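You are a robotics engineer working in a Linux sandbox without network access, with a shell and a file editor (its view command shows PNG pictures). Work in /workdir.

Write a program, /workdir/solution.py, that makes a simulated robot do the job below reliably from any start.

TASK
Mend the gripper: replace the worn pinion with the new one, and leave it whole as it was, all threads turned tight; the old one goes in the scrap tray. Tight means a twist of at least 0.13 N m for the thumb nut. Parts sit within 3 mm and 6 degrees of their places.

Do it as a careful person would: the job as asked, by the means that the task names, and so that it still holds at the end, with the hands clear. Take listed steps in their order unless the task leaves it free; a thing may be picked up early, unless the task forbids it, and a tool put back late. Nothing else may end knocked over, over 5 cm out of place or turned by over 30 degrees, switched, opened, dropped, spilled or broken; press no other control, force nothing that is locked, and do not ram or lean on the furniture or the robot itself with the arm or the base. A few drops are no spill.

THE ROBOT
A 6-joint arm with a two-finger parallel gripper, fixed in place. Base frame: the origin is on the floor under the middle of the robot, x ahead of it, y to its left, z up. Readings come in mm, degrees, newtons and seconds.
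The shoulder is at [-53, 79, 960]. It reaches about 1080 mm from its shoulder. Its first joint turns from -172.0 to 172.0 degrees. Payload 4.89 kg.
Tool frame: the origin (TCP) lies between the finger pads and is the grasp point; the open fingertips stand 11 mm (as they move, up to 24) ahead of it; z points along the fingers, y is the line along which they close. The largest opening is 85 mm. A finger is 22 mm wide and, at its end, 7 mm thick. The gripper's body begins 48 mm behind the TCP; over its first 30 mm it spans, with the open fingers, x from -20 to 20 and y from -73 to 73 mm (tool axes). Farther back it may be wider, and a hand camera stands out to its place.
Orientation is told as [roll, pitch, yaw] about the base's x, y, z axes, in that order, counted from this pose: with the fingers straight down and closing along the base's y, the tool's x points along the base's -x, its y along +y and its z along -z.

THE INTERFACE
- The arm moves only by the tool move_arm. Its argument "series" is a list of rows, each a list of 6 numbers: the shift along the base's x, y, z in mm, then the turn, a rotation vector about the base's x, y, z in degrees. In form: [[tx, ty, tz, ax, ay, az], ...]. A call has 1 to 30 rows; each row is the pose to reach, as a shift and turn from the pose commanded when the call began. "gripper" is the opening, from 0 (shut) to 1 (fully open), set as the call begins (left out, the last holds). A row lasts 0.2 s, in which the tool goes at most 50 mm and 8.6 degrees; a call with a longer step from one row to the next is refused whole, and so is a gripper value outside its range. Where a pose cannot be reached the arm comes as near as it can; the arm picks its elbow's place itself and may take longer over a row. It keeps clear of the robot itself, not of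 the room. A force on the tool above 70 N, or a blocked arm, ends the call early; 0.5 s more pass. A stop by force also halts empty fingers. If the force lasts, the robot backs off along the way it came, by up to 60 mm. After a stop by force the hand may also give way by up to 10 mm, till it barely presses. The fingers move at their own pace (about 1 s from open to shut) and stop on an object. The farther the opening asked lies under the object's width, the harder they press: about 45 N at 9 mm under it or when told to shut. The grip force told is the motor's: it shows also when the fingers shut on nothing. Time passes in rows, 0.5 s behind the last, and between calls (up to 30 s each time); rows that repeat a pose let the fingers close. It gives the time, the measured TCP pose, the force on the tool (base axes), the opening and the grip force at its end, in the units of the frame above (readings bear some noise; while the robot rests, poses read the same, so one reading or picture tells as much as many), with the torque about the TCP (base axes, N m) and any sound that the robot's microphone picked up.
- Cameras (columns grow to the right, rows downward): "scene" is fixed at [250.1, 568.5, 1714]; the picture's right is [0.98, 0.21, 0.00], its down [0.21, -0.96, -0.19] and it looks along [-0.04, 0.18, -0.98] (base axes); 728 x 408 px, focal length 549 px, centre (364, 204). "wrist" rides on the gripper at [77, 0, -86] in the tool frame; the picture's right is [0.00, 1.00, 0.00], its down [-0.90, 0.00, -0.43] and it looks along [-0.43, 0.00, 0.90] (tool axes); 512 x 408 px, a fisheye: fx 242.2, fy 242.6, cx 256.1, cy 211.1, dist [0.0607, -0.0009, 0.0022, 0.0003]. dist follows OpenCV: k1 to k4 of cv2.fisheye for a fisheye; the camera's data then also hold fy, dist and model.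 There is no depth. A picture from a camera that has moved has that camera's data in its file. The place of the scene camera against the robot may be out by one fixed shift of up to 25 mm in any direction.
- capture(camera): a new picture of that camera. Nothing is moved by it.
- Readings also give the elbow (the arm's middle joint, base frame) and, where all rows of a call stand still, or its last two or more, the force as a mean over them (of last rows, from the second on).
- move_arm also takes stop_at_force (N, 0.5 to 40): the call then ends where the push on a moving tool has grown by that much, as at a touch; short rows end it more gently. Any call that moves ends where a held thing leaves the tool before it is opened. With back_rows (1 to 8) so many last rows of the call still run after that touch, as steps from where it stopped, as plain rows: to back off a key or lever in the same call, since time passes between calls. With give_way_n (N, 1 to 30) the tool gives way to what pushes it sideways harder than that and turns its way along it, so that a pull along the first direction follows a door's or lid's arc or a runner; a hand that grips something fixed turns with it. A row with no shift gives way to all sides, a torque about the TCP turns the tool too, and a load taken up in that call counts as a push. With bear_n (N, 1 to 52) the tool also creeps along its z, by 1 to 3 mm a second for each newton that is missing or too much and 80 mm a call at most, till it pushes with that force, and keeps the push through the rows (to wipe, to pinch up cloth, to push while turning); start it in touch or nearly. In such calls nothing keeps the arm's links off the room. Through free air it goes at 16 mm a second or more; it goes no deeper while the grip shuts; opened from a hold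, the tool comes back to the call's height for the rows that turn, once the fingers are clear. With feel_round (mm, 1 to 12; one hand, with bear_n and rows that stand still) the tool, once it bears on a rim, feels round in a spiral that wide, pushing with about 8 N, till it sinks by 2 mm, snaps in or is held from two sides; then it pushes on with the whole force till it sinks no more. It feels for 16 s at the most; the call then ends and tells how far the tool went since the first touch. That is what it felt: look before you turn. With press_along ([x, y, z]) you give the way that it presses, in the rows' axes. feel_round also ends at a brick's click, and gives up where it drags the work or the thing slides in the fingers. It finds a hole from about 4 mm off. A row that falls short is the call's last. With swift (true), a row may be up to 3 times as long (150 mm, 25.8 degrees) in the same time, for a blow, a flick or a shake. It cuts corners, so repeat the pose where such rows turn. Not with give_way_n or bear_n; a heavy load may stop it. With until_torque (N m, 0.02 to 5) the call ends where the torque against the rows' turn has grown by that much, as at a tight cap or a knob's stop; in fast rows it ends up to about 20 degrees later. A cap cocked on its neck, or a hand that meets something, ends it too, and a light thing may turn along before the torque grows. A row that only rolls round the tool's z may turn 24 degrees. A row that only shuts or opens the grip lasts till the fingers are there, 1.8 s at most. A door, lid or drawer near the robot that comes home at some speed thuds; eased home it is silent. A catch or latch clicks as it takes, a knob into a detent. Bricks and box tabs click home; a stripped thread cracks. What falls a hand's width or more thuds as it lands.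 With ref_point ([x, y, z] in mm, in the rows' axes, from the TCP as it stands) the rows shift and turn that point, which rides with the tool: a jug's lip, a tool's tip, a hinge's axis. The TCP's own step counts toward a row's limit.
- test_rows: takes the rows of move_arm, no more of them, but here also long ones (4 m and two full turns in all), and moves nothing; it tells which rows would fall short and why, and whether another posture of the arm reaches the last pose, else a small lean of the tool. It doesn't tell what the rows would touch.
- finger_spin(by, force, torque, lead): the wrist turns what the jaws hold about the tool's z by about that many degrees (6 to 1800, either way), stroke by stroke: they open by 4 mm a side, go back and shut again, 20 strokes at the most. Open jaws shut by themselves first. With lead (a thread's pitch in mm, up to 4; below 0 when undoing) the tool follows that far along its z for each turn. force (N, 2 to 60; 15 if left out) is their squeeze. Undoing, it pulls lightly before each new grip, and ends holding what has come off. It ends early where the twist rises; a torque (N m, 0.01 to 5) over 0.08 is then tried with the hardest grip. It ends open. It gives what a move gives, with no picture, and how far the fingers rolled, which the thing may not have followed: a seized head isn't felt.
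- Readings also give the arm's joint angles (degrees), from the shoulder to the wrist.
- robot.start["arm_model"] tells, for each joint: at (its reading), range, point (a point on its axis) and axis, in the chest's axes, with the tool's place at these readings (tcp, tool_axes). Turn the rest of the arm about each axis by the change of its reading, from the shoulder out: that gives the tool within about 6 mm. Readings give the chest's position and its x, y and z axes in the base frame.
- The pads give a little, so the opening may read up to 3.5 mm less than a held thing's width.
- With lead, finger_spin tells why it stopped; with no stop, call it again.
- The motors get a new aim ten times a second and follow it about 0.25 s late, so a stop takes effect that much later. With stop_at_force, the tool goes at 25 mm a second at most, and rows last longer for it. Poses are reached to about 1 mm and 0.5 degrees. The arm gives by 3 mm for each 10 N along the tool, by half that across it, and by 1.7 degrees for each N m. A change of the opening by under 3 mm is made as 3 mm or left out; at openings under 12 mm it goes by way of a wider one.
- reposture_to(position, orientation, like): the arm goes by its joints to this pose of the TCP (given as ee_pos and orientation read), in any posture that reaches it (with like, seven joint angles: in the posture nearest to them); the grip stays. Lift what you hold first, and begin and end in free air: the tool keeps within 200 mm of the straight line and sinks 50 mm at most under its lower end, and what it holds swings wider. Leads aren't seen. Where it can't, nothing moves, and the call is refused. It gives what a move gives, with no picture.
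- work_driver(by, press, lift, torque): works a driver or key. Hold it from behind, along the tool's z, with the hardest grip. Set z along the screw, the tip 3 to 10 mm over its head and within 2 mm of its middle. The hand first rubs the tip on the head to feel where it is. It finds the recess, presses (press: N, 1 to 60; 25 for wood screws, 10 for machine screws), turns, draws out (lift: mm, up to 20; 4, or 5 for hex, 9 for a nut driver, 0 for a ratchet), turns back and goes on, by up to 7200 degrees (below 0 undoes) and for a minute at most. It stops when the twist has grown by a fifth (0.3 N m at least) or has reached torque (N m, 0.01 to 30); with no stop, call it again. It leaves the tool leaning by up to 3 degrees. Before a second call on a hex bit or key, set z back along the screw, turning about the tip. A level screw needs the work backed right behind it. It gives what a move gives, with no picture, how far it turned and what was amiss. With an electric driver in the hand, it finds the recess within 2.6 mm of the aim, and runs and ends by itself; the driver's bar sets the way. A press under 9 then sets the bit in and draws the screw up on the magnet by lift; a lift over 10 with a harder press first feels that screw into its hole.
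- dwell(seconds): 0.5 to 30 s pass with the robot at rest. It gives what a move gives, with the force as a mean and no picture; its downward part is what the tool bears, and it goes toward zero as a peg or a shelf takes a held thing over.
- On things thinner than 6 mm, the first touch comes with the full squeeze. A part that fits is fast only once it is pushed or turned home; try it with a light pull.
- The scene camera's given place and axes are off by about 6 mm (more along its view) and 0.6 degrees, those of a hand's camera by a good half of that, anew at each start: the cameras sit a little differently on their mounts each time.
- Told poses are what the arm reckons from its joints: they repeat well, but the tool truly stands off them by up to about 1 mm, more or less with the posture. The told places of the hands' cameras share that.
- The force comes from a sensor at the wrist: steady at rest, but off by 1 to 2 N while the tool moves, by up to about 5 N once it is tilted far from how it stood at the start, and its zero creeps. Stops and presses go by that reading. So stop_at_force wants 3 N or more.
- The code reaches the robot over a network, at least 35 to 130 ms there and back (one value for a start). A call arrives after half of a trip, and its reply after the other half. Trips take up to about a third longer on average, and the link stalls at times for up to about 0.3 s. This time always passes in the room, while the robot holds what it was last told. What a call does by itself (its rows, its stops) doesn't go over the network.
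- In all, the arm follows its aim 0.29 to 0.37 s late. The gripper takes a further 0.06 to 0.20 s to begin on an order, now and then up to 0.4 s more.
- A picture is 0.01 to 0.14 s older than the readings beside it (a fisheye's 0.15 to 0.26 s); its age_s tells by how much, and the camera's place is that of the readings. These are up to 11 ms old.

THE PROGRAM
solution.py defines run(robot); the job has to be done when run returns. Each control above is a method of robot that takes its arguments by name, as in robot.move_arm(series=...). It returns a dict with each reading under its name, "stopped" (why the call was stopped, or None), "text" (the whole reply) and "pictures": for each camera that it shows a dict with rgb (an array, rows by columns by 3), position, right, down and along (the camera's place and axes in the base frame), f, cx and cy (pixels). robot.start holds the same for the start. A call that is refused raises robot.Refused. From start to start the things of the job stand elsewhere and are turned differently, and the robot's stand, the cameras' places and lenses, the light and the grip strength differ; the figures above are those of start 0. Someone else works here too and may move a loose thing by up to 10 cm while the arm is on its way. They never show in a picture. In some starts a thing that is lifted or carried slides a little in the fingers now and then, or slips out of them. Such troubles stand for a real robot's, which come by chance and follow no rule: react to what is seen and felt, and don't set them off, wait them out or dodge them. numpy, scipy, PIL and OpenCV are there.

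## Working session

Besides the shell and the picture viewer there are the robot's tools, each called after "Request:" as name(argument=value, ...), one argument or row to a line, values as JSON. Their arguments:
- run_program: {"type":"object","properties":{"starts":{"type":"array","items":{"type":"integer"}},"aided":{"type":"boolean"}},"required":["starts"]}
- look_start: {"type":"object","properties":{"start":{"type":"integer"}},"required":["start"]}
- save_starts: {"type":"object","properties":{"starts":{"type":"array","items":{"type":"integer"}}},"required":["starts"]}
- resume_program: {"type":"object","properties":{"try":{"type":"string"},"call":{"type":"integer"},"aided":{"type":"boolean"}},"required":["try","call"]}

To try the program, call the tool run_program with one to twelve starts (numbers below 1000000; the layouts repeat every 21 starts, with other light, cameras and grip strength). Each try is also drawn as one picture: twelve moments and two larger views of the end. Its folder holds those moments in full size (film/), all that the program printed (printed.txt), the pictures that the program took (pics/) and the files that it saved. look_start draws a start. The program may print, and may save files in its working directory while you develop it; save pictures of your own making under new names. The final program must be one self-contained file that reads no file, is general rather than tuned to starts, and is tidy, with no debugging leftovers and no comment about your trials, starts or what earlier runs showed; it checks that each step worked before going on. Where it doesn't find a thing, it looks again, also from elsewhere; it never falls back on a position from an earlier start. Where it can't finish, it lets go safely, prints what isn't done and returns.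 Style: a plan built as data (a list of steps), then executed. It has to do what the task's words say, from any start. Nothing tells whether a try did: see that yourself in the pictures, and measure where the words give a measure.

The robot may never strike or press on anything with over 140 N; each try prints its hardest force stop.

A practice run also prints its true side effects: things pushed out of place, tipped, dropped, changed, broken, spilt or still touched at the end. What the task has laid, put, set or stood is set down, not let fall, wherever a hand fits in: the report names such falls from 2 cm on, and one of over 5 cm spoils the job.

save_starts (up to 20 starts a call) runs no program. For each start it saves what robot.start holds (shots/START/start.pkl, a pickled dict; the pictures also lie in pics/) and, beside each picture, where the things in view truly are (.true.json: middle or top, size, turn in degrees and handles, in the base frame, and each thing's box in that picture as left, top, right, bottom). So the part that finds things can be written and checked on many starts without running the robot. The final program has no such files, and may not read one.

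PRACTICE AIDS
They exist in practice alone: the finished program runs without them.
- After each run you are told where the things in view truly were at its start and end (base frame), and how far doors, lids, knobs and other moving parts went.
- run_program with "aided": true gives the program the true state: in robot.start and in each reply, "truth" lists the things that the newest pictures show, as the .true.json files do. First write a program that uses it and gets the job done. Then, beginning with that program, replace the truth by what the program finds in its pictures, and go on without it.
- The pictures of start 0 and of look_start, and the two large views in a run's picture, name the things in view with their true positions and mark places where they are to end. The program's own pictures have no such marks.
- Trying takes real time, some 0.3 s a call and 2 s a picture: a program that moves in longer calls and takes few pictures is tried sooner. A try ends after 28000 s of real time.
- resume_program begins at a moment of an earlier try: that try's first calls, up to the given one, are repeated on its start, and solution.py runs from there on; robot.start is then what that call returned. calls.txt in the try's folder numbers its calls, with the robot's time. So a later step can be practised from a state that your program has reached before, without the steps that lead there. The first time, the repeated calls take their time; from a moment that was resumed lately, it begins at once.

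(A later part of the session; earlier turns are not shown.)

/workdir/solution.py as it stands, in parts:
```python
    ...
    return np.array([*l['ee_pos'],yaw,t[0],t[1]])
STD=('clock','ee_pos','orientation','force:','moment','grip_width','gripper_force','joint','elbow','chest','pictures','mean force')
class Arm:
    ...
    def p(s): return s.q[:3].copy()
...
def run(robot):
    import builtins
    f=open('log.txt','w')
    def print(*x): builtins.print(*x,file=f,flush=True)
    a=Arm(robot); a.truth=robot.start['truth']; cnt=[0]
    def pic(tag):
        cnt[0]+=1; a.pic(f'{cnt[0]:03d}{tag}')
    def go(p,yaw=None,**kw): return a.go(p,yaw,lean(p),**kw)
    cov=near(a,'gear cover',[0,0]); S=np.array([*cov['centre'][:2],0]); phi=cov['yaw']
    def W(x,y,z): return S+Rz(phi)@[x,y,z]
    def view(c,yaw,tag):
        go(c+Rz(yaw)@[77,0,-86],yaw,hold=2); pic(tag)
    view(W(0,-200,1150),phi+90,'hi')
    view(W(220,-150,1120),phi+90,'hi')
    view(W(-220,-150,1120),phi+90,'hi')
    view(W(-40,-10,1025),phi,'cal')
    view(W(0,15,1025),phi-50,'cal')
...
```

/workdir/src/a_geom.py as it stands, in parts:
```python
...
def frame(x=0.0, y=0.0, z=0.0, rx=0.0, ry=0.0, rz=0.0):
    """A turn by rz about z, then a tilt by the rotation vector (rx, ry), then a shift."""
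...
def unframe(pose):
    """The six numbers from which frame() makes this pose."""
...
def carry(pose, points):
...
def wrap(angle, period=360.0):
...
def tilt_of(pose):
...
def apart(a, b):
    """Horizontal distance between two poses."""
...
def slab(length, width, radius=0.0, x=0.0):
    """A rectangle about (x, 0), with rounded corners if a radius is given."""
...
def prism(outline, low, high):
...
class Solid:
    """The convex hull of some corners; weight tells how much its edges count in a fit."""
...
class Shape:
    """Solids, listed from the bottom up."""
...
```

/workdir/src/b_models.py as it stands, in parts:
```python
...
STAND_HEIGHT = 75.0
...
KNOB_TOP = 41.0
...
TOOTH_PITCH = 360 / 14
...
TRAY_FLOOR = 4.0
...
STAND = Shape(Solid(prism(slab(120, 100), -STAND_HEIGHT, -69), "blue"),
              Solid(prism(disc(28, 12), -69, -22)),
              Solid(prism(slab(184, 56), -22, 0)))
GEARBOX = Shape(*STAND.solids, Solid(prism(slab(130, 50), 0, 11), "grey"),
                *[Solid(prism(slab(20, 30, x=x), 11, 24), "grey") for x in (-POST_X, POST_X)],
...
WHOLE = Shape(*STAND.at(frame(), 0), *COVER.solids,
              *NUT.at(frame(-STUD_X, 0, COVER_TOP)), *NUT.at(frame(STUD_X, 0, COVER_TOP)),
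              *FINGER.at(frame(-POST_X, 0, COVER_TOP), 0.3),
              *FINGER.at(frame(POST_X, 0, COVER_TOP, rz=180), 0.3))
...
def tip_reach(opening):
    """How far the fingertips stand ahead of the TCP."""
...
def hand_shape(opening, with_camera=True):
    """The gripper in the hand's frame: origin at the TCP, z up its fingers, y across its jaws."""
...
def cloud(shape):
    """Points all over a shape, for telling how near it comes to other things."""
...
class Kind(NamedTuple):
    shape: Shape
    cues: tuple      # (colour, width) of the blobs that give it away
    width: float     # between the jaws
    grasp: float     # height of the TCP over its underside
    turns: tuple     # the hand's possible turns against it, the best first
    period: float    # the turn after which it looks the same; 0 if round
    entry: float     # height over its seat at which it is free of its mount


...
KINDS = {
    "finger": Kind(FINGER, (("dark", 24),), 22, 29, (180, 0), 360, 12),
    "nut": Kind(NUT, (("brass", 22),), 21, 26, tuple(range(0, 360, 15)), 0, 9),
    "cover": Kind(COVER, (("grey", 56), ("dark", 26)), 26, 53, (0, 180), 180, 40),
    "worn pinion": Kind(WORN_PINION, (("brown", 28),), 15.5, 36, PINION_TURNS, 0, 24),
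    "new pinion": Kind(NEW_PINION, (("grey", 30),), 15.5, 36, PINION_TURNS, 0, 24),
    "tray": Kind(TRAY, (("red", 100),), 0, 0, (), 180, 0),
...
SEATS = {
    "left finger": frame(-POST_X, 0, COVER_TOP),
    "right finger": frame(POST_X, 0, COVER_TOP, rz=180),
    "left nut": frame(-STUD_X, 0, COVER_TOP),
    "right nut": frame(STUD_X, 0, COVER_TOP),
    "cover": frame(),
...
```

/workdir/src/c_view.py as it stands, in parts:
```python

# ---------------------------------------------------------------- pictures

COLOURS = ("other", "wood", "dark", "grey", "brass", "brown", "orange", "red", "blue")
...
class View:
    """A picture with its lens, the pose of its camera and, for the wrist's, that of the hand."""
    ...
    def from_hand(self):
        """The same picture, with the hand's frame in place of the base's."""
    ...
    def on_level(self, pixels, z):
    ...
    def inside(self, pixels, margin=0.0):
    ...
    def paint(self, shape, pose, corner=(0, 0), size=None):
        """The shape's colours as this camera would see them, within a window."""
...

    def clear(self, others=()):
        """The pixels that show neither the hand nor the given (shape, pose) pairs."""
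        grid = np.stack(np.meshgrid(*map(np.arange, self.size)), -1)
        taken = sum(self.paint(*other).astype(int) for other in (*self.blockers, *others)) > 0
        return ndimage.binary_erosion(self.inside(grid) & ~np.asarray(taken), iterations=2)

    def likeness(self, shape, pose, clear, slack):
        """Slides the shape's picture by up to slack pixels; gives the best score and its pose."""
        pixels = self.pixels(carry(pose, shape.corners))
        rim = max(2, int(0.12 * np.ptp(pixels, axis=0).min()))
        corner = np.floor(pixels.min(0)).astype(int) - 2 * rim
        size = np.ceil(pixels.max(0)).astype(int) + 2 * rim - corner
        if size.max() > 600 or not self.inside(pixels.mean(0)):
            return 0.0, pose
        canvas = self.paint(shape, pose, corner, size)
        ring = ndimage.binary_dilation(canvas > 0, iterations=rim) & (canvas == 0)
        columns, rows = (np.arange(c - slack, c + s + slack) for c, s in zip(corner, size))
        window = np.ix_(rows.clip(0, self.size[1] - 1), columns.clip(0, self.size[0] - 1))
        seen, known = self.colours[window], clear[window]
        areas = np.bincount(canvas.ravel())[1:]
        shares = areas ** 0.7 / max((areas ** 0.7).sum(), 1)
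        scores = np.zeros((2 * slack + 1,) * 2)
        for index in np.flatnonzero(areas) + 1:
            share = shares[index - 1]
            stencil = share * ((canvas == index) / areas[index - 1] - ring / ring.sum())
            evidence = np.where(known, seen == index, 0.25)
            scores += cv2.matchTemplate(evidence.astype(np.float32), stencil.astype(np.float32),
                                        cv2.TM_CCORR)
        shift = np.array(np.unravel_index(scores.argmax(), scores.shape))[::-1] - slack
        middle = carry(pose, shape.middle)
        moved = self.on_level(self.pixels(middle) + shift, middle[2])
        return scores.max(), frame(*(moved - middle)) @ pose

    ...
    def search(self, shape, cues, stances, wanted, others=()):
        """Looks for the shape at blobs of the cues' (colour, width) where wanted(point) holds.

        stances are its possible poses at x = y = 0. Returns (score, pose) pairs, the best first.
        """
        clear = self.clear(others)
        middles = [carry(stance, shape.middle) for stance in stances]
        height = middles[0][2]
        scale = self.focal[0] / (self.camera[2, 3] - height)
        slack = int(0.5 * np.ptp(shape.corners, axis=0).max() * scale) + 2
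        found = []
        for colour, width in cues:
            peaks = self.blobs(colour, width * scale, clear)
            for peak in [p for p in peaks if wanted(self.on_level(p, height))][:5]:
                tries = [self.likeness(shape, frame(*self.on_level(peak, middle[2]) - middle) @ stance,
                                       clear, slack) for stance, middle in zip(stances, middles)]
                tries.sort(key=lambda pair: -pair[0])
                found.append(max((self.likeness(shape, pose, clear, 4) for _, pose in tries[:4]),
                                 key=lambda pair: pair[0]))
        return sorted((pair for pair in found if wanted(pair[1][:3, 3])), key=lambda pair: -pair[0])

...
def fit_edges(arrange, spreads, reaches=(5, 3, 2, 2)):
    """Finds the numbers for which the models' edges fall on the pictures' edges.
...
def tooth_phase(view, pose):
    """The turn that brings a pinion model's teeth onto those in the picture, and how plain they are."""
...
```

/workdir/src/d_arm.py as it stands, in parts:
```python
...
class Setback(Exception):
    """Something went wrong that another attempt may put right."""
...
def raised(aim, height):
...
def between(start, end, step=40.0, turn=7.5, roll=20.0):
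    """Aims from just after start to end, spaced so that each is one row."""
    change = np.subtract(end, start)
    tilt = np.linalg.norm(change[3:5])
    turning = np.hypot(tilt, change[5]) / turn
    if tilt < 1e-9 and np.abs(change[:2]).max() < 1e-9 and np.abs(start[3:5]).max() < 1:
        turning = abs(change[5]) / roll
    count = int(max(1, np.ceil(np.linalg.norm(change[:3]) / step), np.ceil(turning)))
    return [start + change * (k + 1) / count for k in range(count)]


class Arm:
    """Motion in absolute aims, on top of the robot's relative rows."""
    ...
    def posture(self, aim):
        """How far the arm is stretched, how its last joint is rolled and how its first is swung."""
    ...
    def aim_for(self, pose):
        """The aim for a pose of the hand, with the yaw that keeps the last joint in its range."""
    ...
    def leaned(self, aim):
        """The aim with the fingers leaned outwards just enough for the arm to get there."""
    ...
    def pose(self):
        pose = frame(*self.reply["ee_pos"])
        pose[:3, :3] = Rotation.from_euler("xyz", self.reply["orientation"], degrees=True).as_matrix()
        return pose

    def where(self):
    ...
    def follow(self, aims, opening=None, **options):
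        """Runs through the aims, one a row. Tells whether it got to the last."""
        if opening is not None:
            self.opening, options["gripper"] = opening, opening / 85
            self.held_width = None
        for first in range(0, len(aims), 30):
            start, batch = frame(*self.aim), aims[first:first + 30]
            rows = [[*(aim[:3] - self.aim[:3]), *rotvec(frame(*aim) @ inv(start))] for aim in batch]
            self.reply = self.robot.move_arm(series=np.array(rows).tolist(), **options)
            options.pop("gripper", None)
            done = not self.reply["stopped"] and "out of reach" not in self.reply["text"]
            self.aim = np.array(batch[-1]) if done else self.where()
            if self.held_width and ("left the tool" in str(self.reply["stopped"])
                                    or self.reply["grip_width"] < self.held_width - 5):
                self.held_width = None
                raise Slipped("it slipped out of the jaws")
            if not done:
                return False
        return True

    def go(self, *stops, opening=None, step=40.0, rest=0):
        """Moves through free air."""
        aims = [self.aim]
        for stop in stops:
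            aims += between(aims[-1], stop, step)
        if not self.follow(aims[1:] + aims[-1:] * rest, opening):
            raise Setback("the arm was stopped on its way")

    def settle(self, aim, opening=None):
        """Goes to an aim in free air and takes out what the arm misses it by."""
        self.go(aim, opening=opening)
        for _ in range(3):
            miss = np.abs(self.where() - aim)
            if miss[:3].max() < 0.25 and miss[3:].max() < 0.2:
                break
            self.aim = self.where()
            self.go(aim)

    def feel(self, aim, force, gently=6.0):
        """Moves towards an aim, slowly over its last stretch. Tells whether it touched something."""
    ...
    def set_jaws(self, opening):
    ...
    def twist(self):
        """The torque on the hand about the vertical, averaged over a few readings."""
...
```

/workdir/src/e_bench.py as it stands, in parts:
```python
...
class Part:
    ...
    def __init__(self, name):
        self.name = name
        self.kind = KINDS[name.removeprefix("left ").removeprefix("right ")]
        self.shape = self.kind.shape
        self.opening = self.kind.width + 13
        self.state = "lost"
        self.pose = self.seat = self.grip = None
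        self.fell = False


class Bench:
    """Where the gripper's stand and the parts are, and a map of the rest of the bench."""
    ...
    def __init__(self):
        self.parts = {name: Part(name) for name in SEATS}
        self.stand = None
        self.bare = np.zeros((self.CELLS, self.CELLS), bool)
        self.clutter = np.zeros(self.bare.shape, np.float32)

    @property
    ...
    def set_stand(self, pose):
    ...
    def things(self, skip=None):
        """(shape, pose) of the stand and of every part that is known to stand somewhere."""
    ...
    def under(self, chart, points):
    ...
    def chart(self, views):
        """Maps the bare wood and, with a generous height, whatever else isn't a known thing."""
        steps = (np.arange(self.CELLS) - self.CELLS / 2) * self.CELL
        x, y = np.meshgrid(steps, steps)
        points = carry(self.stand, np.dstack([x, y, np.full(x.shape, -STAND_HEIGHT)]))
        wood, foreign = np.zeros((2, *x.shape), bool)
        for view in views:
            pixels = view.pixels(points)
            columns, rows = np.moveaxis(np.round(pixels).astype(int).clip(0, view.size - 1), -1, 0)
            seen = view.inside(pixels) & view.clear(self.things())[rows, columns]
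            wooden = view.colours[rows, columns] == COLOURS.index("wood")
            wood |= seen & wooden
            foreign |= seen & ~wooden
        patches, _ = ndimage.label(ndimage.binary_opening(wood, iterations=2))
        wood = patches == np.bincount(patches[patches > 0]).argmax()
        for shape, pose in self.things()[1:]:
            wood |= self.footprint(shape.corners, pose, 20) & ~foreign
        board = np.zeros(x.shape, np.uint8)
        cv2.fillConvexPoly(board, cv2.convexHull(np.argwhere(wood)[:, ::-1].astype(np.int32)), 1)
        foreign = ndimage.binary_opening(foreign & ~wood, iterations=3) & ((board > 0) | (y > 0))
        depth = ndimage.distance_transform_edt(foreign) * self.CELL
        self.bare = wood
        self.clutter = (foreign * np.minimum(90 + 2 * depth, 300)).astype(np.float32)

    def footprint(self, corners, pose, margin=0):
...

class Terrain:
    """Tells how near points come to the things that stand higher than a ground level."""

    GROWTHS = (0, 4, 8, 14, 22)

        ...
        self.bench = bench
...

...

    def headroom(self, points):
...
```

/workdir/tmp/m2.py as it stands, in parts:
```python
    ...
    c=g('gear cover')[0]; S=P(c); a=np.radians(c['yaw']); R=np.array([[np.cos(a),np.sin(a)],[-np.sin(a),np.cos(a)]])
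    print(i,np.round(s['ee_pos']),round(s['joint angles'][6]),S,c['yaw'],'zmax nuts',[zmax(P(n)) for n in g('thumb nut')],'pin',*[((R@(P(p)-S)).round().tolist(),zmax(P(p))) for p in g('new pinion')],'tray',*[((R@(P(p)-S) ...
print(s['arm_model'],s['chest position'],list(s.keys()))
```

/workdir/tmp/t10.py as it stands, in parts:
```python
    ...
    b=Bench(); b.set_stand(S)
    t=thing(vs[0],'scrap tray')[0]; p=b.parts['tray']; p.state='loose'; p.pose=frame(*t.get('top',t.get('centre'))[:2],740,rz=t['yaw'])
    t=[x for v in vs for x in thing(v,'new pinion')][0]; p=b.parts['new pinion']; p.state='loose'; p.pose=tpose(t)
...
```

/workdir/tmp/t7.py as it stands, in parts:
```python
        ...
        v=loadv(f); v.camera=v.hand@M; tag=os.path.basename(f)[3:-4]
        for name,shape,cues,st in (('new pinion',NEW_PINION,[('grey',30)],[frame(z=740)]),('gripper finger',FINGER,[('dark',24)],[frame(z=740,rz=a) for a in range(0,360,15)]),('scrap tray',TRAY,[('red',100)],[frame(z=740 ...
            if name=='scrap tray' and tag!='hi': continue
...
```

View /workdir/tmp/v.png

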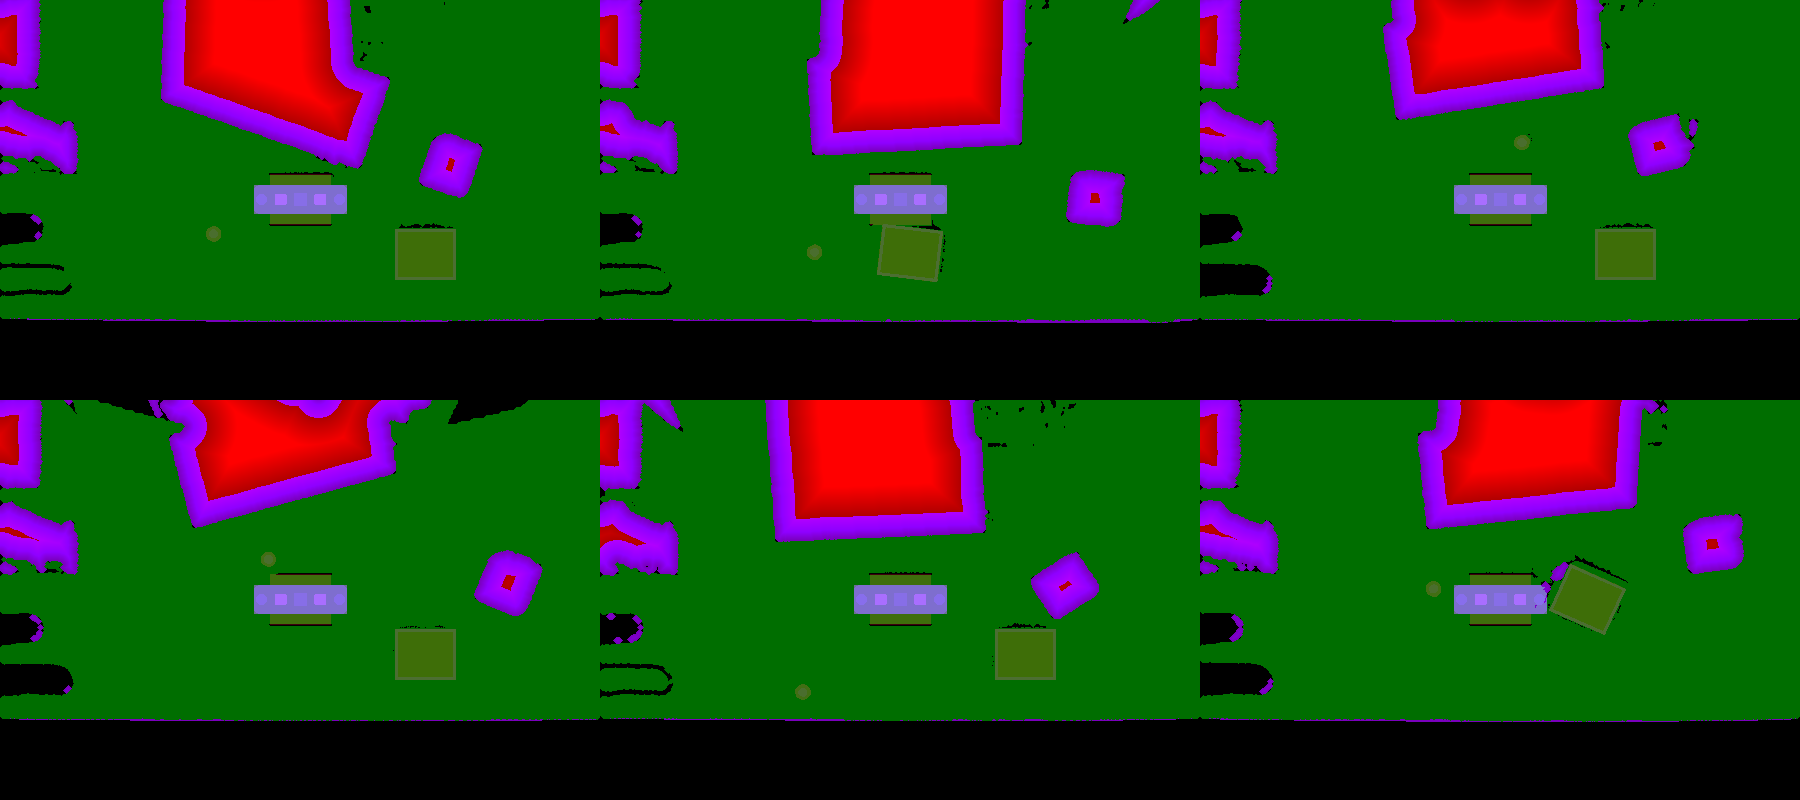

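```bash
cd /workdir && python3 - <<'E'
s=open('src/e_bench.py').read()
s=s.replace('''            wooden = view.colours[rows, columns] == COLOURS.index("wood")
            wood |= seen & wooden
            foreign |= seen & ~wooden
''','''            colours = np.array(COLOURS)[view.colours[rows, columns]]
            wood |= seen & (colours == "wood")
            foreign |= seen & (colours != "wood") & (colours != "brown")
''')
s=s.replace('''        foreign = ndimage.binary_opening(foreign & ~wood, iterations=3) & ((board > 0) | (y > 0))
        depth = ndimage.distance_transform_edt(foreign) * self.CELL
        self.bare = wood
''','''        foreign = ndimage.binary_opening(foreign & ~wood & ((board > 0) | (y > 0)), iterations=7)
        depth = ndimage.distance_transform_edt(foreign) * self.CELL
        self.bare, self.board = wood, board > 0
''').replace("        self.bare = np.zeros((self.CELLS, self.CELLS), bool)\n","        self.bare = np.zeros((self.CELLS, self.CELLS), bool)\n        self.board = ~self.bare\n")
s=s.replace("self.pose = self.seat = self.grip = None","self.pose = self.seat = self.grip = self.spot = None")
s=s.replace('''

class Terrain:''','''
    def floor_at(self, point):
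        """The height of what a small thing at this point would lie on: bench, tray or base plate."""
        tray = self.parts["tray"]
        if tray.state == "loose" and np.all(np.abs(carry(inv(tray.pose), point)[:2]) < (56, 46)):
            return self.top + TRAY_FLOOR
        if np.all(np.abs(carry(inv(self.stand), point)[:2]) < (60, 50)):
            return self.top + 6
        return self.top

    def parking(self, part, origin):
        """Free places for a part, from the best on: near the origin, with room all round."""
        heights = self.heights(part)
        for other in self.parts.values():
            if other is not part and other.state == "mounted" and other.spot is not None:
                heights[self.footprint(other.shape.corners, other.spot)] = 41
        rooms = [ndimage.distance_transform_edt(free) * self.CELL
                 for free in (self.bare, heights == 0, heights < 50)]
        wishes = (65, 65 if part.kind is KINDS["finger"] else 40, 70)
        outline = cloud(part.shape)[::7]
        yaw = unframe(inv(self.stand) @ origin)[5]
        places = []
        for turn in (0, 90, -90):
            turned = carry(self.stand @ frame(z=-STAND_HEIGHT, rz=yaw + turn), outline)
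            for x in range(-400, 401, 20):
                for y in range(-220, 101, 15):
                    shift = self.stand[:3, :3] @ (x, y, 0)
                    gaps = [self.under(room, turned + shift).min() for room in rooms]
                    if min(gaps) > 15:
                        cost = (np.linalg.norm((self.stand[:3, 3] + shift - origin[:3, 3])[:2])
                                + 6 * np.maximum(np.subtract(wishes, gaps), 0).sum() + abs(turn))
                        places.append((cost, (x, y, -STAND_HEIGHT, 0, 0, yaw + turn)))
        return [self.stand @ frame(*place) for _, place in sorted(places)[:400]]


class Terrain:''')
open('src/e_bench.py','w').write(s)

s=open('src/c_view.py').read()
a=s.index("    def clear("); b=s.index("    def likeness(")
s=s[:a]+'''    def clear(self, others=(), by_colour=False):
        """The pixels that show neither the hand nor the given (shape, pose) pairs.

        With by_colour, a pixel over one of these stays clear if its colour isn't theirs.
        """
        taken = ~self.inside(np.stack(np.meshgrid(*map(np.arange, self.size)), -1))
        explained = np.zeros_like(taken)
        for shape, pose in self.blockers:
            taken |= self.paint(shape, pose) > 0
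        for shape, pose in others:
            canvas = self.paint(shape, pose)
            if not by_colour:
                taken |= canvas > 0
                continue
            for index in {COLOURS.index(solid.colour) for solid in shape.solids}:
                near = cv2.dilate((canvas == index).astype(np.uint8), np.ones((5, 5))) > 0
                explained |= near & (self.colours == index)
        return ~ndimage.binary_dilation(taken, iterations=2) & ~explained

'''+s[b:]
s=s.replace("        clear = self.clear(others)\n        middles","        clear = self.clear(others, by_colour=True)\n        middles")
open('src/c_view.py','w').write(s)

s=open('src/d_arm.py').read()
s=s.replace("if tilt < 1e-9 and np.abs(change[:2]).max() < 1e-9 and np.abs(start[3:5]).max() < 1:","if tilt < 1e-6 and np.abs(change[:3]).max() < 2 and np.abs(start[3:5]).max() < 0.5:")
s=s.replace("np.ceil(np.linalg.norm(change[:3]) / step), np.ceil(turning)))","np.ceil(np.linalg.norm(change[:3]) / step - 1e-6), np.ceil(turning - 1e-6)))")
s=s.replace('''    def go(self, *stops, opening=None, step=40.0, rest=0):
        """Moves through free air."""
        aims = [self.aim]
        for stop in stops:
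            aims += between(aims[-1], stop, step)
        if not self.follow(aims[1:] + aims[-1:] * rest, opening):''','''    def go(self, *stops, opening=None, step=40.0):
        """Moves through free air, leaning where the arm's reach asks for it."""
        aims = [self.aim]
        for start, stop in zip((self.aim, *stops), stops):
            for aim in between(start, stop, step):
                aims += between(aims[-1], self.leaned(aim), 1.2 * step, 8.3)
        if not self.follow(aims[1:], opening):''')
s=s.replace("""        self.go(aim, opening=opening)
        for _ in range(3):""","""        aim = self.leaned(aim)
        self.go(aim, opening=opening)
        for _ in range(3):""")
open('src/d_arm.py','w').write(s)

s=open('src/b_models.py').read()
s=s.replace("    period: float    # the turn after which it looks the same; 0 if round\n","    period: float    # the turn after which it is the same again\n")
s=s.replace("tuple(range(0, 360, 15)), 0, 9)","tuple(range(0, 360, 15)), 1, 9)").replace("PINION_TURNS, 0, 24)","PINION_TURNS, TOOTH_PITCH, 24)")
s=s.replace("GEARBOX = Shape(*STAND.solids, Solid","GEARBOX = Shape(*STAND.solids, Solid(prism(slab(184, 56), 0, 0.1), \"grey\"),\n                Solid")
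open('src/b_models.py','w').write(s)
E
cat > src/f_eyes.py <<'E'


# ---------------------------------------------------------------- looking

class GiveUp(Exception):
    """The job can't be carried on."""


class Looking:
    """Moves the hand about over the bench and finds things with its camera."""

    BENCH_GUESS = 740.0
    FOUND = 0.48

    def __init__(self, robot):
        self.robot, self.arm, self.bench = robot, Arm(robot), Bench()
        self.parts = self.bench.parts
        self.mount = inv(self.arm.pose()) @ View(robot.start["pictures"]["wrist"]).camera
        self.held = None

    @property
    def heading(self):
        return unframe(self.bench.stand)[5]

    def view(self):
        self.arm.reply = self.robot.dwell(seconds=0.5)
        picture = self.robot.capture(camera="wrist")["pictures"]["wrist"]
        view = View(picture, self.arm.pose(), self.arm.reply["grip_width"])
        view.camera = view.hand @ self.mount
        return view

    def travel(self, goal, opening=None):
        """Goes up, across at a height that clears everything on the way, and down."""
        arm, terrain = self.arm, Terrain(self.bench, self.held)
        if self.held is None:
            body = cloud(hand_shape(round(max(arm.opening, opening or 0))))
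        else:
            body = np.vstack([cloud(hand_shape(round(self.held.kind.width))),
                              carry(self.held.grip, cloud(self.held.shape)) - (0, 0, 12)])
        height = max(arm.aim[2], goal[2])
        start, end = raised(arm.aim, height - arm.aim[2]), raised(goal, height - goal[2])
        room = min(terrain.headroom(carry(frame(*aim), body))
                   for aim in [start] + between(start, end, 12))
        lift = max(0.0, 15 - room)
        if opening is not None and height + lift > arm.aim[2] + 5:
            arm.go(raised(start, lift))
        arm.go(raised(start, lift), raised(end, lift), goal, opening=opening)

    def look(self, point, height, yaw=None):
        """Takes a picture with the fingertips this high over a point, from the handiest side."""
        arm, terrain = self.arm, Terrain(self.bench)
        options = []
        for turn in (0, 30, -30, 60, -60, 90, -90, 135, -135, 180):
            facing = (arm.aim[5] if yaw is None else yaw) + turn
            aim = arm.leaned(arm.aim_for(frame(*point, rz=facing) @ frame(55, 0, height)))
            lift = max(0, 15 - terrain.headroom(carry(frame(*aim), cloud(hand_shape(60)))))
            if arm.reaches(aim):
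                options.append((lift + 0.3 * abs(turn), raised(aim, lift)))
        if not options:
            raise Setback("there is no reaching over the place to be looked at")
        self.travel(min(options, key=lambda option: option[0])[1], 60)
        return self.view()

    def look_from(self, x, y, z, yaw):
        """Takes a picture with the camera at this place in the stand's frame."""
        hand = self.bench.stand @ frame(x, y, z, rz=yaw) @ frame(*-self.mount[:3, 3])
        self.travel(self.arm.aim_for(hand), 85)
        return self.view()

    def stand_in(self, view, near=None):
        """The pose of the whole gripper in this picture, with its y away from the robot, or None."""
        def wanted(point):
            if near is None:
                return 400 < np.linalg.norm((point - self.arm.shoulder)[:2]) < 1050
            return np.linalg.norm(point[:2] - near[:2, 3]) < 160

        level = self.BENCH_GUESS + STAND_HEIGHT if near is None else near[2, 3]
        for z in level + np.array([0, -50, 50]):
            stances = [frame(z=z, rz=yaw) for yaw in range(-90, 90, 12)]
            for cue in (("brass", 22), ("grey", 56)):
                for score, pose in view.search(WHOLE, [cue], stances, wanted)[:1]:
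                    pose, agreement = fit_pose([view], WHOLE, pose, (20, 20, 30, 0, 0, 8),
                                               reaches=(6, 5, 4, 3, 2, 2))
                    if score > 0.45 and agreement > 0.6:
                        away = pose[:3, 1] @ (pose[:3, 3] - self.arm.shoulder) > 0
                        return pose @ frame(rz=0 if away else 180)
        return None

    def discover(self):
        """Finds the gripper roughly: by the scene camera, else by sweeping the hand's camera."""
        arm = self.arm
        for swing in (None, 60, 20, 100, -20, 140):
            guess = None
            if swing is not None:
                post = frame(*arm.shoulder, rz=swing) @ frame(540, 0, 150)
                arm.go(raised(arm.aim, max(0, post[2, 3] - arm.aim[2])), arm.aim_for(post), opening=85)
                guess = self.stand_in(self.view())
            if guess is None:
                guess = self.stand_in(View(self.robot.capture(camera="scene")["pictures"]["scene"]))
            if guess is not None:
                self.bench.set_stand(guess)
                view = self.look_from(0, -150, 335, 90)
                pose = self.stand_in(view, guess)
                if pose is not None:
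                    self.bench.set_stand(pose)
                    return view
        raise GiveUp("the gripper was not found")

    def calibrate(self, views):
        """Fits the gripper's pose and the camera's true seat on the hand to pictures from all round."""
        stand, mount = self.bench.stand, self.mount

        def seated(x):
            return frame(x[0], x[1]) @ mount @ frame(0, 0, 0, *x[2:5])

        def arrange(x):
            pose = stand @ frame(*x[5:8], rz=x[8])
            return [(view, view.hand @ seated(x), WHOLE, pose, ()) for view in views]

        x, agreement = fit_edges(arrange, (3, 3, 0.5, 0.5, 0.5, 6, 6, 6, 2), (10, 8, 6, 4, 3, 2, 2))
        if agreement < 0.6:
            raise Setback("the pictures of the gripper don't agree")
        self.mount = seated(x)
        self.bench.set_stand(stand @ frame(*x[5:8], rz=x[8]))

    def touch_knob(self):
        """Takes the true height of the stand, and so of the camera, from a touch on the cover's knob."""
        arm = self.arm
        aim = arm.aim_for(self.bench.stand @ frame(z=KNOB_TOP + tip_reach(0)))
        self.travel(raised(aim, 65), 0)
        arm.settle(raised(aim, 45))
        if not arm.feel(raised(aim, -18), 4, gently=36):
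            raise Setback("the cover's knob was not felt")
        error = frame(z=arm.where()[2] - aim[2])
        arm.go(raised(arm.aim, 60))
        self.mount = error @ self.mount
        self.bench.set_stand(error @ self.bench.stand)

    def overviews(self):
        for place in ((-220, -150, 305, 90), (0, -170, 320, 90), (220, -150, 305, 90),
                      (60, 0, 240, 130), (-60, 0, 240, 50)):
            yield self.look_from(*place)

    def survey(self):
        views = [self.discover(), self.look_from(-220, -150, 305, 90), self.look_from(200, -150, 305, 90)]
        views += [self.look_from(x, y, 220, yaw)
                  for x, y, yaw in ((40, -10, 180), (0, -50, 90), (-40, -10, 0), (0, 15, -45))]
        self.calibrate(views)
        self.touch_knob()
        for view in views:
            view.camera = view.hand @ self.mount
        self.bench.chart(views)
        for name in ("tray", "new pinion"):
            part = self.parts[name]
            part.pose = self.bench.stand
            if not any(self.spot(part, view, 520) for view in views):
                self.find(part)
        self.bench.chart(views)
        cover = self.parts["cover"]
        cover.spot = next(iter(self.bench.parking(cover, cover.pose)), None)

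    def refine(self, part, views, pose):
        """The pose of a part that rests on something level, from its edges."""
        turn = 8 if part.kind.period > 90 else 0
        others = self.bench.things(part)
        pose, agreement = fit_pose(views, part.shape, pose, (3, 3, 0, 0, 0, turn), others, (4, 3, 2, 2))
        if part.kind.period == TOOTH_PITCH:
            pose = pose @ frame(rz=tooth_phase(views[-1], pose)[0])
        return pose, agreement

    def spot(self, part, view, radius):
        """Searches one picture for a part within a radius of its last place, and notes its pose."""
        bench, period = self.bench, part.kind.period

        def wanted(point):
            return (np.linalg.norm(point[:2] - part.pose[:2, 3]) < radius
                    and bench.under(bench.board, point) and bench.under(bench.clutter, point) < 130)

        yaws = np.arange(0, period, 12) if period > 90 else [0]
        stances = [frame(z=bench.top, rz=yaw) for yaw in yaws]
        for score, pose in view.search(part.shape, part.kind.cues, stances, wanted, bench.things(part))[:1]:
            if score > self.FOUND:
                middle = carry(pose, part.shape.middle)
                rise = 0 if part.name == "tray" else bench.floor_at(middle) - bench.top
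                pose = frame(*view.on_level(view.pixels(middle), middle[2] + rise) - middle) @ pose
                turned = unframe(pose)[5] - unframe(part.pose)[5]
                pose = pose @ frame(rz=wrap(turned, period) - turned)
                part.pose, part.state = self.refine(part, [view], pose)[0], "loose"
                return True
        return False

    def still_there(self, part, view):
        """Checks a loose part against a picture, and brings its pose up to date."""
        clear = view.clear(self.bench.things(part), by_colour=True)
        score, pose = view.likeness(part.shape, part.pose, clear, 6)
        pose, agreement = self.refine(part, [view], pose)
        if score < self.FOUND or agreement < 0.4:
            return False
        part.pose = pose
        return True

    def review(self, view):
        """Notices loose parts that are no longer where they were."""
        for part in self.parts.values():
            if part.state == "loose":
                others = self.bench.things(part) + ([(self.held.shape, view.hand @ self.held.grip)]
                                                    if self.held else [])
                pixels = view.pixels(carry(part.pose, part.shape.corners))
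                if not view.inside(pixels, 4).all():
                    continue
                in_sight = view.clear(others)[view.paint(part.shape, part.pose) > 0].mean() > 0.8
                if in_sight and view.likeness(part.shape, part.pose, view.clear(others, True), 4)[0] < 0.35:
                    part.state = "lost"
                    self.spot(part, view, 150)

    def find(self, part):
        """Looks for a part round its last place, then all over the bench."""
        part.state = "lost"
        place = (*part.pose[:2, 3], self.bench.top)
        for height, yaw in ((170, None), (230, self.heading + 90), (200, self.heading)):
            if self.spot(part, self.look(place, height, yaw), 260):
                return
        if not any(self.spot(part, view, 800) for view in self.overviews()):
            raise GiveUp(f"the {part.name} was not found")
E
cat > src/g_hands.py <<'E'


# ---------------------------------------------------------------- handling

class Handling(Looking):
    """Picks parts up, sets them down and brings them into their seats."""

    SEARCH = [(0.0, 0.0)] + [(radius * np.cos(angle), radius * np.sin(angle))
                             for radius, count in ((0.7, 6), (1.4, 10), (2.1, 14))
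                             for angle in np.arange(count) * 2 * np.pi / count]

    def hand_aim(self, part, pose):
        """Where the hand has to be for the held part to be at this pose."""
        return self.arm.aim_for(pose @ inv(part.grip))

    def facing(self, part, pose, yaw):
        """The pose turned by whole periods of the part, to bring the hand nearest to a yaw."""
        miss = wrap(yaw - self.hand_aim(part, pose)[5])
        return pose @ frame(rz=miss - wrap(miss, part.kind.period))

    def plan_grasp(self, part, yaw):
        """The hand's pose against a loose part: clear of its neighbours, and leaned only if need be."""
        arm, kind = self.arm, part.kind
        terrain = Terrain(self.bench, part, part.pose[2, 3])
        body, tip = cloud(hand_shape(round(part.opening))), tip_reach(kind.width)
        options = []
        for lean in (0, 6, -6, 11, -11, 16, -16, 22, -22, 30, -30):
            for rank, turn in enumerate(kind.turns):
                tips = max(kind.grasp - tip, min(kind.grasp - tip, 10) + 11 * np.sin(np.radians(abs(lean))))
                hold = frame(z=tips, rz=turn) @ frame(ry=lean) @ frame(z=tip)
                aim = arm.aim_for(part.pose @ hold)
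                if arm.reaches(aim) and arm.posture(raised(aim, 20))[0] <= arm.STRETCH:
                    clearance = terrain.clearance(carry(frame(*aim), body))
                    cost = (-max(clearance, -10) * 2 - 6 * min(clearance, 4) + (25 + abs(lean) if lean else 0)
                            + (15 * rank if kind.period == 360 else 0.02 * abs(aim[5] - yaw)))
                    options.append((cost, hold))
        if not options:
            raise GiveUp(f"the {part.name} is out of reach")
        return min(options, key=lambda option: option[0])[1]

    def seize(self, part, aim, above):
        """Comes straight down on a part from this height and shuts the jaws on it."""
        arm = self.arm
        arm.settle(raised(aim, above), part.opening)
        if arm.feel(aim, 7, gently=2) and arm.where()[2] > aim[2] + 1.5:
            raise Setback("the hand met something on its way down")
        arm.grip(part.kind.width)
        grip = unframe(inv(arm.pose()) @ part.pose)
        grip[1] = 0
        if part.kind.period > 90:
            grip[5] -= wrap(grip[5], 90)
        part.grip, part.state, self.held = frame(*grip), "held", part

    def pick_up(self, part, yaw):
        """Takes a loose part from wherever it now is."""
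        arm = self.arm
        for _ in range(5):
            for other in self.parts.values():
                if other.state == "lost":
                    self.find(other)
            hold = self.plan_grasp(part, yaw)
            self.travel(raised(arm.aim_for(part.pose @ hold), 65), part.opening + 8)
            view = self.view()
            if not self.still_there(part, view):
                part.state = "lost"
                self.spot(part, view, 150)
                continue
            self.review(view)
            aim = arm.aim_for(part.pose @ self.plan_grasp(part, arm.aim[5]))
            if np.abs(raised(aim, 65) - arm.aim).max() < 16:
                arm.go(raised(aim, 65))
                self.seize(part, aim, 22 if part.kind.grasp > 30 or part.kind.period < 90 else 48)
                self.inspect(part, just_taken=True)
                return
        raise Setback("it would not stay put to be picked up")

    def inspect(self, part, just_taken=False):
        """Measures how the part sits in the jaws."""
        view = self.view()
        own = view.from_hand()
        spreads = (1, 0.3, 0.2, 0, 0.5, 0) if just_taken else (0.25, 0.2, 2, 0, 1, 0)
        grip, agreement = fit_pose([own], part.shape, part.grip, spreads)
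        if just_taken:
            part.agreement = agreement
        if part.kind.period == TOOTH_PITCH:
            turn, plainness = tooth_phase(own, grip)
            grip = grip @ frame(rz=turn if plainness > 0.3 else 0)
        part.grip = grip
        return view

    def set_down(self, part, places):
        """Lowers the held part onto the first of the places that the hand can get at, and lets go."""
        arm = self.arm
        terrain, body = Terrain(self.bench, part, places[0][2, 3]), cloud(hand_shape(round(part.opening)))
        best = (-np.inf, None)
        for place in places:
            aim = self.hand_aim(part, place)
            if arm.reaches(aim):
                clearance = terrain.clearance(carry(frame(*aim), body))
                best = max(best, (clearance, place), key=lambda option: option[0])
                if clearance >= 14:
                    break
        place = best[1]
        if place is None:
            raise GiveUp(f"there is no place within reach for the {part.name}")
        self.travel(raised(self.hand_aim(part, place), 28))
        self.inspect(part)
        aim = self.hand_aim(part, place)
        arm.settle(raised(aim, 26))
        if not arm.feel(raised(aim, -5), 4, gently=10) or arm.where()[2] > aim[2] + 5:
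            raise Setback("it did not come down on the place that was meant")
        self.let_go(part, "loose")
        arm.go(raised(arm.aim, 65))
        if not self.still_there(part, self.view()):
            part.state = "lost"

    def let_go(self, part, state):
        part.pose, part.state, self.held = self.arm.pose() @ part.grip, state, None
        self.arm.set_jaws(part.opening)

    def park(self, part):
        """Sets the held part down on a free piece of the bench."""
        self.set_down(part, self.bench.parking(part, self.arm.pose() @ part.grip))

    def insert(self, part, seat, play):
        """Feels the held part into its seat till it is no more than play short of home."""
        arm, above = self.arm, part.kind.entry + 4
        self.travel(raised(self.hand_aim(part, seat), part.kind.entry + 24))
        self.inspect(part)
        for offset in self.SEARCH:
            aim = self.hand_aim(part, seat @ frame(*offset))
            arm.settle(raised(aim, above))
            arm.feel(raised(aim, -3), 5, gently=above + 3)
            short = arm.where()[2] - aim[2]
            if short < play:
                return short
            above = short + 2.5
            arm.go(raised(arm.aim, 2.5))
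        raise Setback("it did not find its seat")
E
cat > src/h_job.py <<'E'


# ---------------------------------------------------------------- the steps

class Job(Handling):
    """The steps of the plan. Each can be run again after a setback."""

    STROKE = 160.0
    TIGHT = 0.28

    def measure_seat(self, part, height, turns):
        """Takes a mounted part's place from two opposite sides, which cancels the camera's error."""
        views = []
        for turn in turns:
            self.travel(self.arm.aim_for(part.seat @ frame(z=height, rz=turn)), part.opening + 12)
            views.append(self.view())
        pose, agreement = fit_pose(views, part.shape, part.seat, (1, 1, 0, 0, 0, 0), reaches=(3, 2, 2))
        if agreement < 0.4 or apart(pose, part.seat) > 3:
            raise Setback("it is not to be seen in its seat")
        part.pose = part.seat = pose
        self.review(views[-1])

    def take_out(self, part, turn):
        """Grips a mounted part and draws it straight out of its seat."""
        arm = self.arm
        aim = arm.aim_for(part.seat @ frame(z=part.kind.grasp, rz=turn))
        self.travel(raised(aim, 65), part.opening)
        self.review(self.view())
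        self.seize(part, aim, 45 if part.kind.period == 360 else 20)
        self.inspect(part, just_taken=True)
        arm.go(raised(arm.aim, part.kind.entry + 6), step=5)

    def remove(self, part):
        """Pulls a finger off its post, or lifts the cover off, and lays it aside."""
        if part.state == "mounted":
            self.take_out(part, part.kind.turns[0])
        if part.state == "held":
            self.park(part)

    def stroke_ends(self, part):
        """The aims on a nut with the wrist wound fully clockwise and fully anticlockwise."""
        aim = self.arm.aim_for(part.seat @ frame(z=part.kind.grasp))
        aim[5] += self.arm.posture(aim)[1]
        return aim - (0, 0, 0, 0, 0, self.STROKE), aim + (0, 0, 0, 0, 0, self.STROKE)

    def unscrew(self, part):
        """Turns a thumb nut off its stud, stroke by stroke, and lays it aside."""
        arm, rise = self.arm, self.STROKE / 180
        if part.state == "mounted":
            self.measure_seat(part, 75, (180, 0))
            start, end = self.stroke_ends(part)
            arm.go(raised(start, 75))
            for stroke in range(14):
                height = min(stroke * rise, 6.0)
                part.pose = part.seat @ frame(z=height)
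                if stroke:
                    arm.go(raised(start, height))
                self.seize(part, raised(start, height), 0 if stroke else 18)
                part.state, self.held = "mounted", None
                arm.go(raised(end, height + rise))
                if stroke >= 5:
                    arm.go(raised(arm.aim, 3.5), step=1.5)
                    if arm.where()[2] > arm.aim[2] - 1.0:
                        break
                    arm.go(raised(end, height + rise))
                arm.set_jaws(part.opening - 3)
            else:
                raise Setback("it did not come off its stud")
            part.state, self.held = "held", part
            arm.go(raised(arm.aim, 12))
            self.inspect(part)
        if part.state == "held":
            self.park(part)

    def scrap(self, part):
        """Takes the worn pinion off its pin and sets it down in the tray."""
        tray = self.parts["tray"]
        if part.state != "held":
            if tray.state != "loose" or not self.still_there(tray, self.look(tray.pose[:3, 3], 190)):
                self.find(tray)
            if part.state == "mounted":
                self.measure_seat(part, 90, (180, 0))
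                self.parts["new pinion"].seat = part.seat
                self.take_out(part, 0)
            else:
                self.pick_up(part, self.arm.aim[5])
        yaw = unframe(self.arm.pose() @ part.grip)[5] - unframe(tray.pose)[5]
        spots = sorted((np.hypot(x, y) + abs(turn) / 4, x, y, turn) for x in range(-36, 37, 12)
                       for y in range(-24, 25, 12) for turn in range(-150, 181, 30))
        self.set_down(part, [tray.pose @ frame(x, y, TRAY_FLOOR, rz=yaw + turn) for _, x, y, turn in spots])

    def fetch(self, part, yaw):
        """Gets a part into the jaws, upright, setting it down and gripping it anew if need be."""
        for _ in range(4):
            if part.state != "held":
                self.pick_up(part, yaw)
            if tilt_of(part.grip) < 3 and abs(part.grip[2, 3] + part.kind.grasp) < 4:
                return
            self.park(part)
        raise Setback("it could not be gripped upright")

    def put_in(self, part):
        """Lowers the new pinion onto its pin, or the cover onto its studs."""
        self.fetch(part, self.heading)
        seat = part.seat if part.kind.period > 90 else self.facing(part, part.seat, self.heading)
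        self.insert(part, seat, 1.8)
        self.let_go(part, "mounted")
        self.arm.go(raised(self.arm.aim, 60))

    def screw_on(self, part):
        """Starts a thumb nut on its stud, runs it down and tightens it."""
        arm, sink = self.arm, self.STROKE / 180
        end, start = self.stroke_ends(part)
        if part.state != "mounted":
            self.fetch(part, start[5])
            seat = self.facing(part, part.seat, start[5])
            short = self.insert(part, seat, 7.5)
            turns = np.arange(1, 17) * 2 * self.STROKE / 16
            aims = [self.hand_aim(part, seat @ frame(z=short - 1.2 - turn / 360, rz=-turn)) for turn in turns]
            arm.follow(aims)
            self.let_go(part, "mounted")
        for stroke in range(10):
            height = max(4.5 - stroke * sink, 1.5)
            arm.go(raised(arm.aim, start[2] + height - arm.aim[2]))
            arm.settle(raised(start, height), part.opening - 3)
            arm.grip(part.kind.width)
            aims = between(arm.aim, raised(end, height - sink - 0.4))
            snug = not arm.follow(aims, until_torque=0.08)
            arm.set_jaws(part.opening - 3)
            if snug and self.tighten(part, raised(start, 1.0)):
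                arm.go(raised(arm.aim, 60))
                return
        raise Setback("it did not get tight")

    def tighten(self, part, start):
        """Twists a snug nut on in small steps till the wrist feels the torque that is wanted."""
        arm = self.arm
        for regrip in range(3):
            yaw = arm.aim[5] if regrip == 0 and arm.aim[5] > start[5] - 230 else start[5] - 17 * regrip
            arm.settle(np.r_[start[:5], yaw])
            zero = arm.twist()
            arm.grip(part.kind.width)
            torque = 0.0
            for _ in range(16):
                arm.follow([arm.aim - (0, 0, 0, 0, 0, 8 if torque < 0.12 else 4)])
                torque = arm.reply["moment"][2] - zero
                if torque > self.TIGHT - 0.04:
                    torque = arm.twist() - zero
                    if torque > self.TIGHT - 0.04:
                        break
                if arm.posture(arm.aim)[1] > self.STROKE:
                    break
            arm.set_jaws(part.opening - 3)
            if torque > self.TIGHT - 0.04:
                return True
        return False

    def click_on(self, part):
        """Pushes a finger onto its post till it clicks, and tries it with a light pull."""
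        arm = self.arm
        self.fetch(part, self.heading)
        self.insert(part, part.seat, 4.5)
        arm.feel(raised(arm.aim, -12), 20, gently=12)
        home = arm.where()
        arm.go(raised(arm.aim, 2.5), step=1)
        arm.go(home)
        self.let_go(part, "mounted")
        arm.go(raised(arm.aim, 70))

    def check(self):
        self.look_from(0, -120, 300, 90)

    def recover(self, setback):
        """Brings the hand back into free air after a setback."""
        arm, part = self.arm, self.held
        if part is not None and isinstance(setback, Slipped):
            part.pose, part.state, part.fell, self.held = arm.pose() @ part.grip, "lost", True, None
        if self.held is None:
            arm.set_jaws(max(arm.reply["grip_width"] + 10, 30))
        arm.go(raised(arm.aim, 40), step=15)

    def perform(self, action, name=None):
        """Runs a step, again after each setback."""
        for _ in range(7):
            try:
                return getattr(self, action)(*([self.parts[name]] if name else []))
            except Setback as setback:
                print(f"{action} {name or ''}: {setback}; trying again")
                self.recover(setback)
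        raise GiveUp("too many setbacks")


PLAN = [
    ("survey",),
    ("remove", "left finger"),
    ("remove", "right finger"),
    ("unscrew", "left nut"),
    ("unscrew", "right nut"),
    ("remove", "cover"),
    ("scrap", "worn pinion"),
    ("put_in", "new pinion"),
    ("put_in", "cover"),
    ("screw_on", "left nut"),
    ("screw_on", "right nut"),
    ("click_on", "left finger"),
    ("click_on", "right finger"),
    ("check",),
]


def run(robot):
    job = Job(robot)
    for number, step in enumerate(PLAN):
        try:
            job.perform(*step)
        except GiveUp as trouble:
            print(f"Stopped: {trouble}. Not done:", "; ".join(" ".join(s) for s in PLAN[number:]))
            return
    print("The gripper is mended.")
E
cat > devwrap.py <<'E'


# ======== development wrapper (not part of the final program)
import pickle as _pk, traceback as _tb, time as _tm
np.set_printoptions(precision=2,suppress=True,linewidth=220)
_STD=('clock','ee_pos','orientation','force:','moment','grip_width','gripper_force','joint','elbow','chest','pictures','mean force','truth')
class _Spy:
    def __init__(s,r): s.r=r; s.start=r.start; s.Refused=r.Refused; s.f=open('log.txt','w'); s.n=0; s.clock=0; s.truth=r.start.get('truth'); s.job=None; s.last=r.start; s.k=0
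    def log(s,*a): print(f'{s.clock:6.1f}',*a,file=s.f,flush=True)
    def __getattr__(s,name):
        def call(**kw):
            r=getattr(s.r,name)(**kw); s.k+=1; s.clock=r.get('clock',s.clock)
            if r.get('truth'): s.truth=r['truth']
            if name=='capture':
                s.n+=1; j=s.job
                _pk.dump(dict(pic=r['pictures'][kw['camera']],truth=r.get('truth'),pos=s.last['ee_pos'],ori=s.last['orientation'],w=s.last['grip_width'],mount=j.mount,stand=j.bench.stand,
                  parts={n:(p.state,p.pose,p.grip,p.seat) for n,p in j.parts.items()}),open(f'{s.n:03d}.pkl','wb')); s.log(f'    pic {s.n:03d}')
            elif 'ee_pos' in r:
                s.last=r
                if name!='dwell':
                    ex=' | '.join(x[:70] for x in r['text'].split('\n') if not x.startswith(_STD))
                    o={k:(round(v*85) if k=='gripper' else v) for k,v in kw.items() if k!='series'}
                    s.log(f'      #{s.k} n{len(kw.get("series",[]))}',o,r['ee_pos'],r['orientation'],'F',r.get('mean force',r['force']),'Mz',r['moment'][2],'w',r['grip_width'],ex)
            return r
        return call
def _true(spy,part,pose):
    nm={'cover':'gear cover','tray':'scrap tray'}.get(part.name,'gripper finger' if 'finger' in part.name else 'thumb nut' if 'nut' in part.name else part.name)
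    c=carry(pose,part.shape.middle); ts=[t for t in spy.truth or [] if t['name']==nm]
    if not ts: return ''
    P=lambda t:np.array(t.get('centre',t.get('top')))
    t=min(ts,key=lambda t:np.linalg.norm(P(t)-c))
    return f"err {c-P(t)} dyaw {wrap(unframe(pose)[5]-t['yaw'],part.kind.period):.1f} true {P(t)} y{t['yaw']} t{t.get('tilt')}"
def _trace(cls,name):
    f=getattr(cls,name)
    def g(self,*a,**k):
        spy=self.robot; part=a[0] if a and isinstance(a[0],Part) else None
        if name=='perform': spy.log('== STEP',a)
        try: r=f(self,*a,**k)
        except Exception as e:
            spy.log('  !!',name,part and part.name,repr(e)); raise
        ex=''
        if part is not None and part.pose is not None:
            pose=self.arm.pose()@part.grip if part.state=='held' else part.pose
            ex=f'{part.name} {part.state} {unframe(part.grip if part.state=="held" else pose)} '+_true(spy,part,pose)
        if name in('calibrate','touch_knob'): ex=f'stand {unframe(self.bench.stand)} mount {self.mount[:3,3]}'
        if name!='perform': spy.log('  >',name,r if isinstance(r,(bool,float,np.floating,np.bool_)) else '',ex)
        return r
    setattr(cls,name,g)
for _n in 'perform calibrate touch_knob spot still_there find seize inspect let_go insert measure_seat tighten'.split():
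    if hasattr(Job,_n): _trace(Job,_n)
_fit=fit_pose
def fit_pose(views,shape,pose,spreads,*a,**k):
    r=_fit(views,shape,pose,spreads,*a,**k); _SPY.log('    fit',unframe(r[0])-unframe(pose),'agree %.2f'%r[1]); return r
_init=Job.__init__
def _newinit(self,robot): _init(self,robot); robot.job=self
Job.__init__=_newinit
_run=run
def run(robot):
    global _SPY
    _SPY=_Spy(robot)
    try: _run(_SPY)
    except Exception: print(_tb.format_exc()[-900:]); _SPY.log(_tb.format_exc())
    print('clock',_SPY.clock)
E
cat > mk.sh <<'E'
#!/bin/bash
# mk.sh [final | extra.py]
cd /workdir
if [ "$1" = final ]; then cat src/*.py > solution.py; else cat src/*.py devwrap.py $1 > solution.py; fi
python3 -c "import ast;ast.parse(open('solution.py').read())" && wc -l solution.py
E
./mk.sh; python3 -m pyflakes solution.py 2>&1 | head; python3 --version
```

```text
1485 solution.py
python3.13: No module named pyflakes
Python 3.13.15
```

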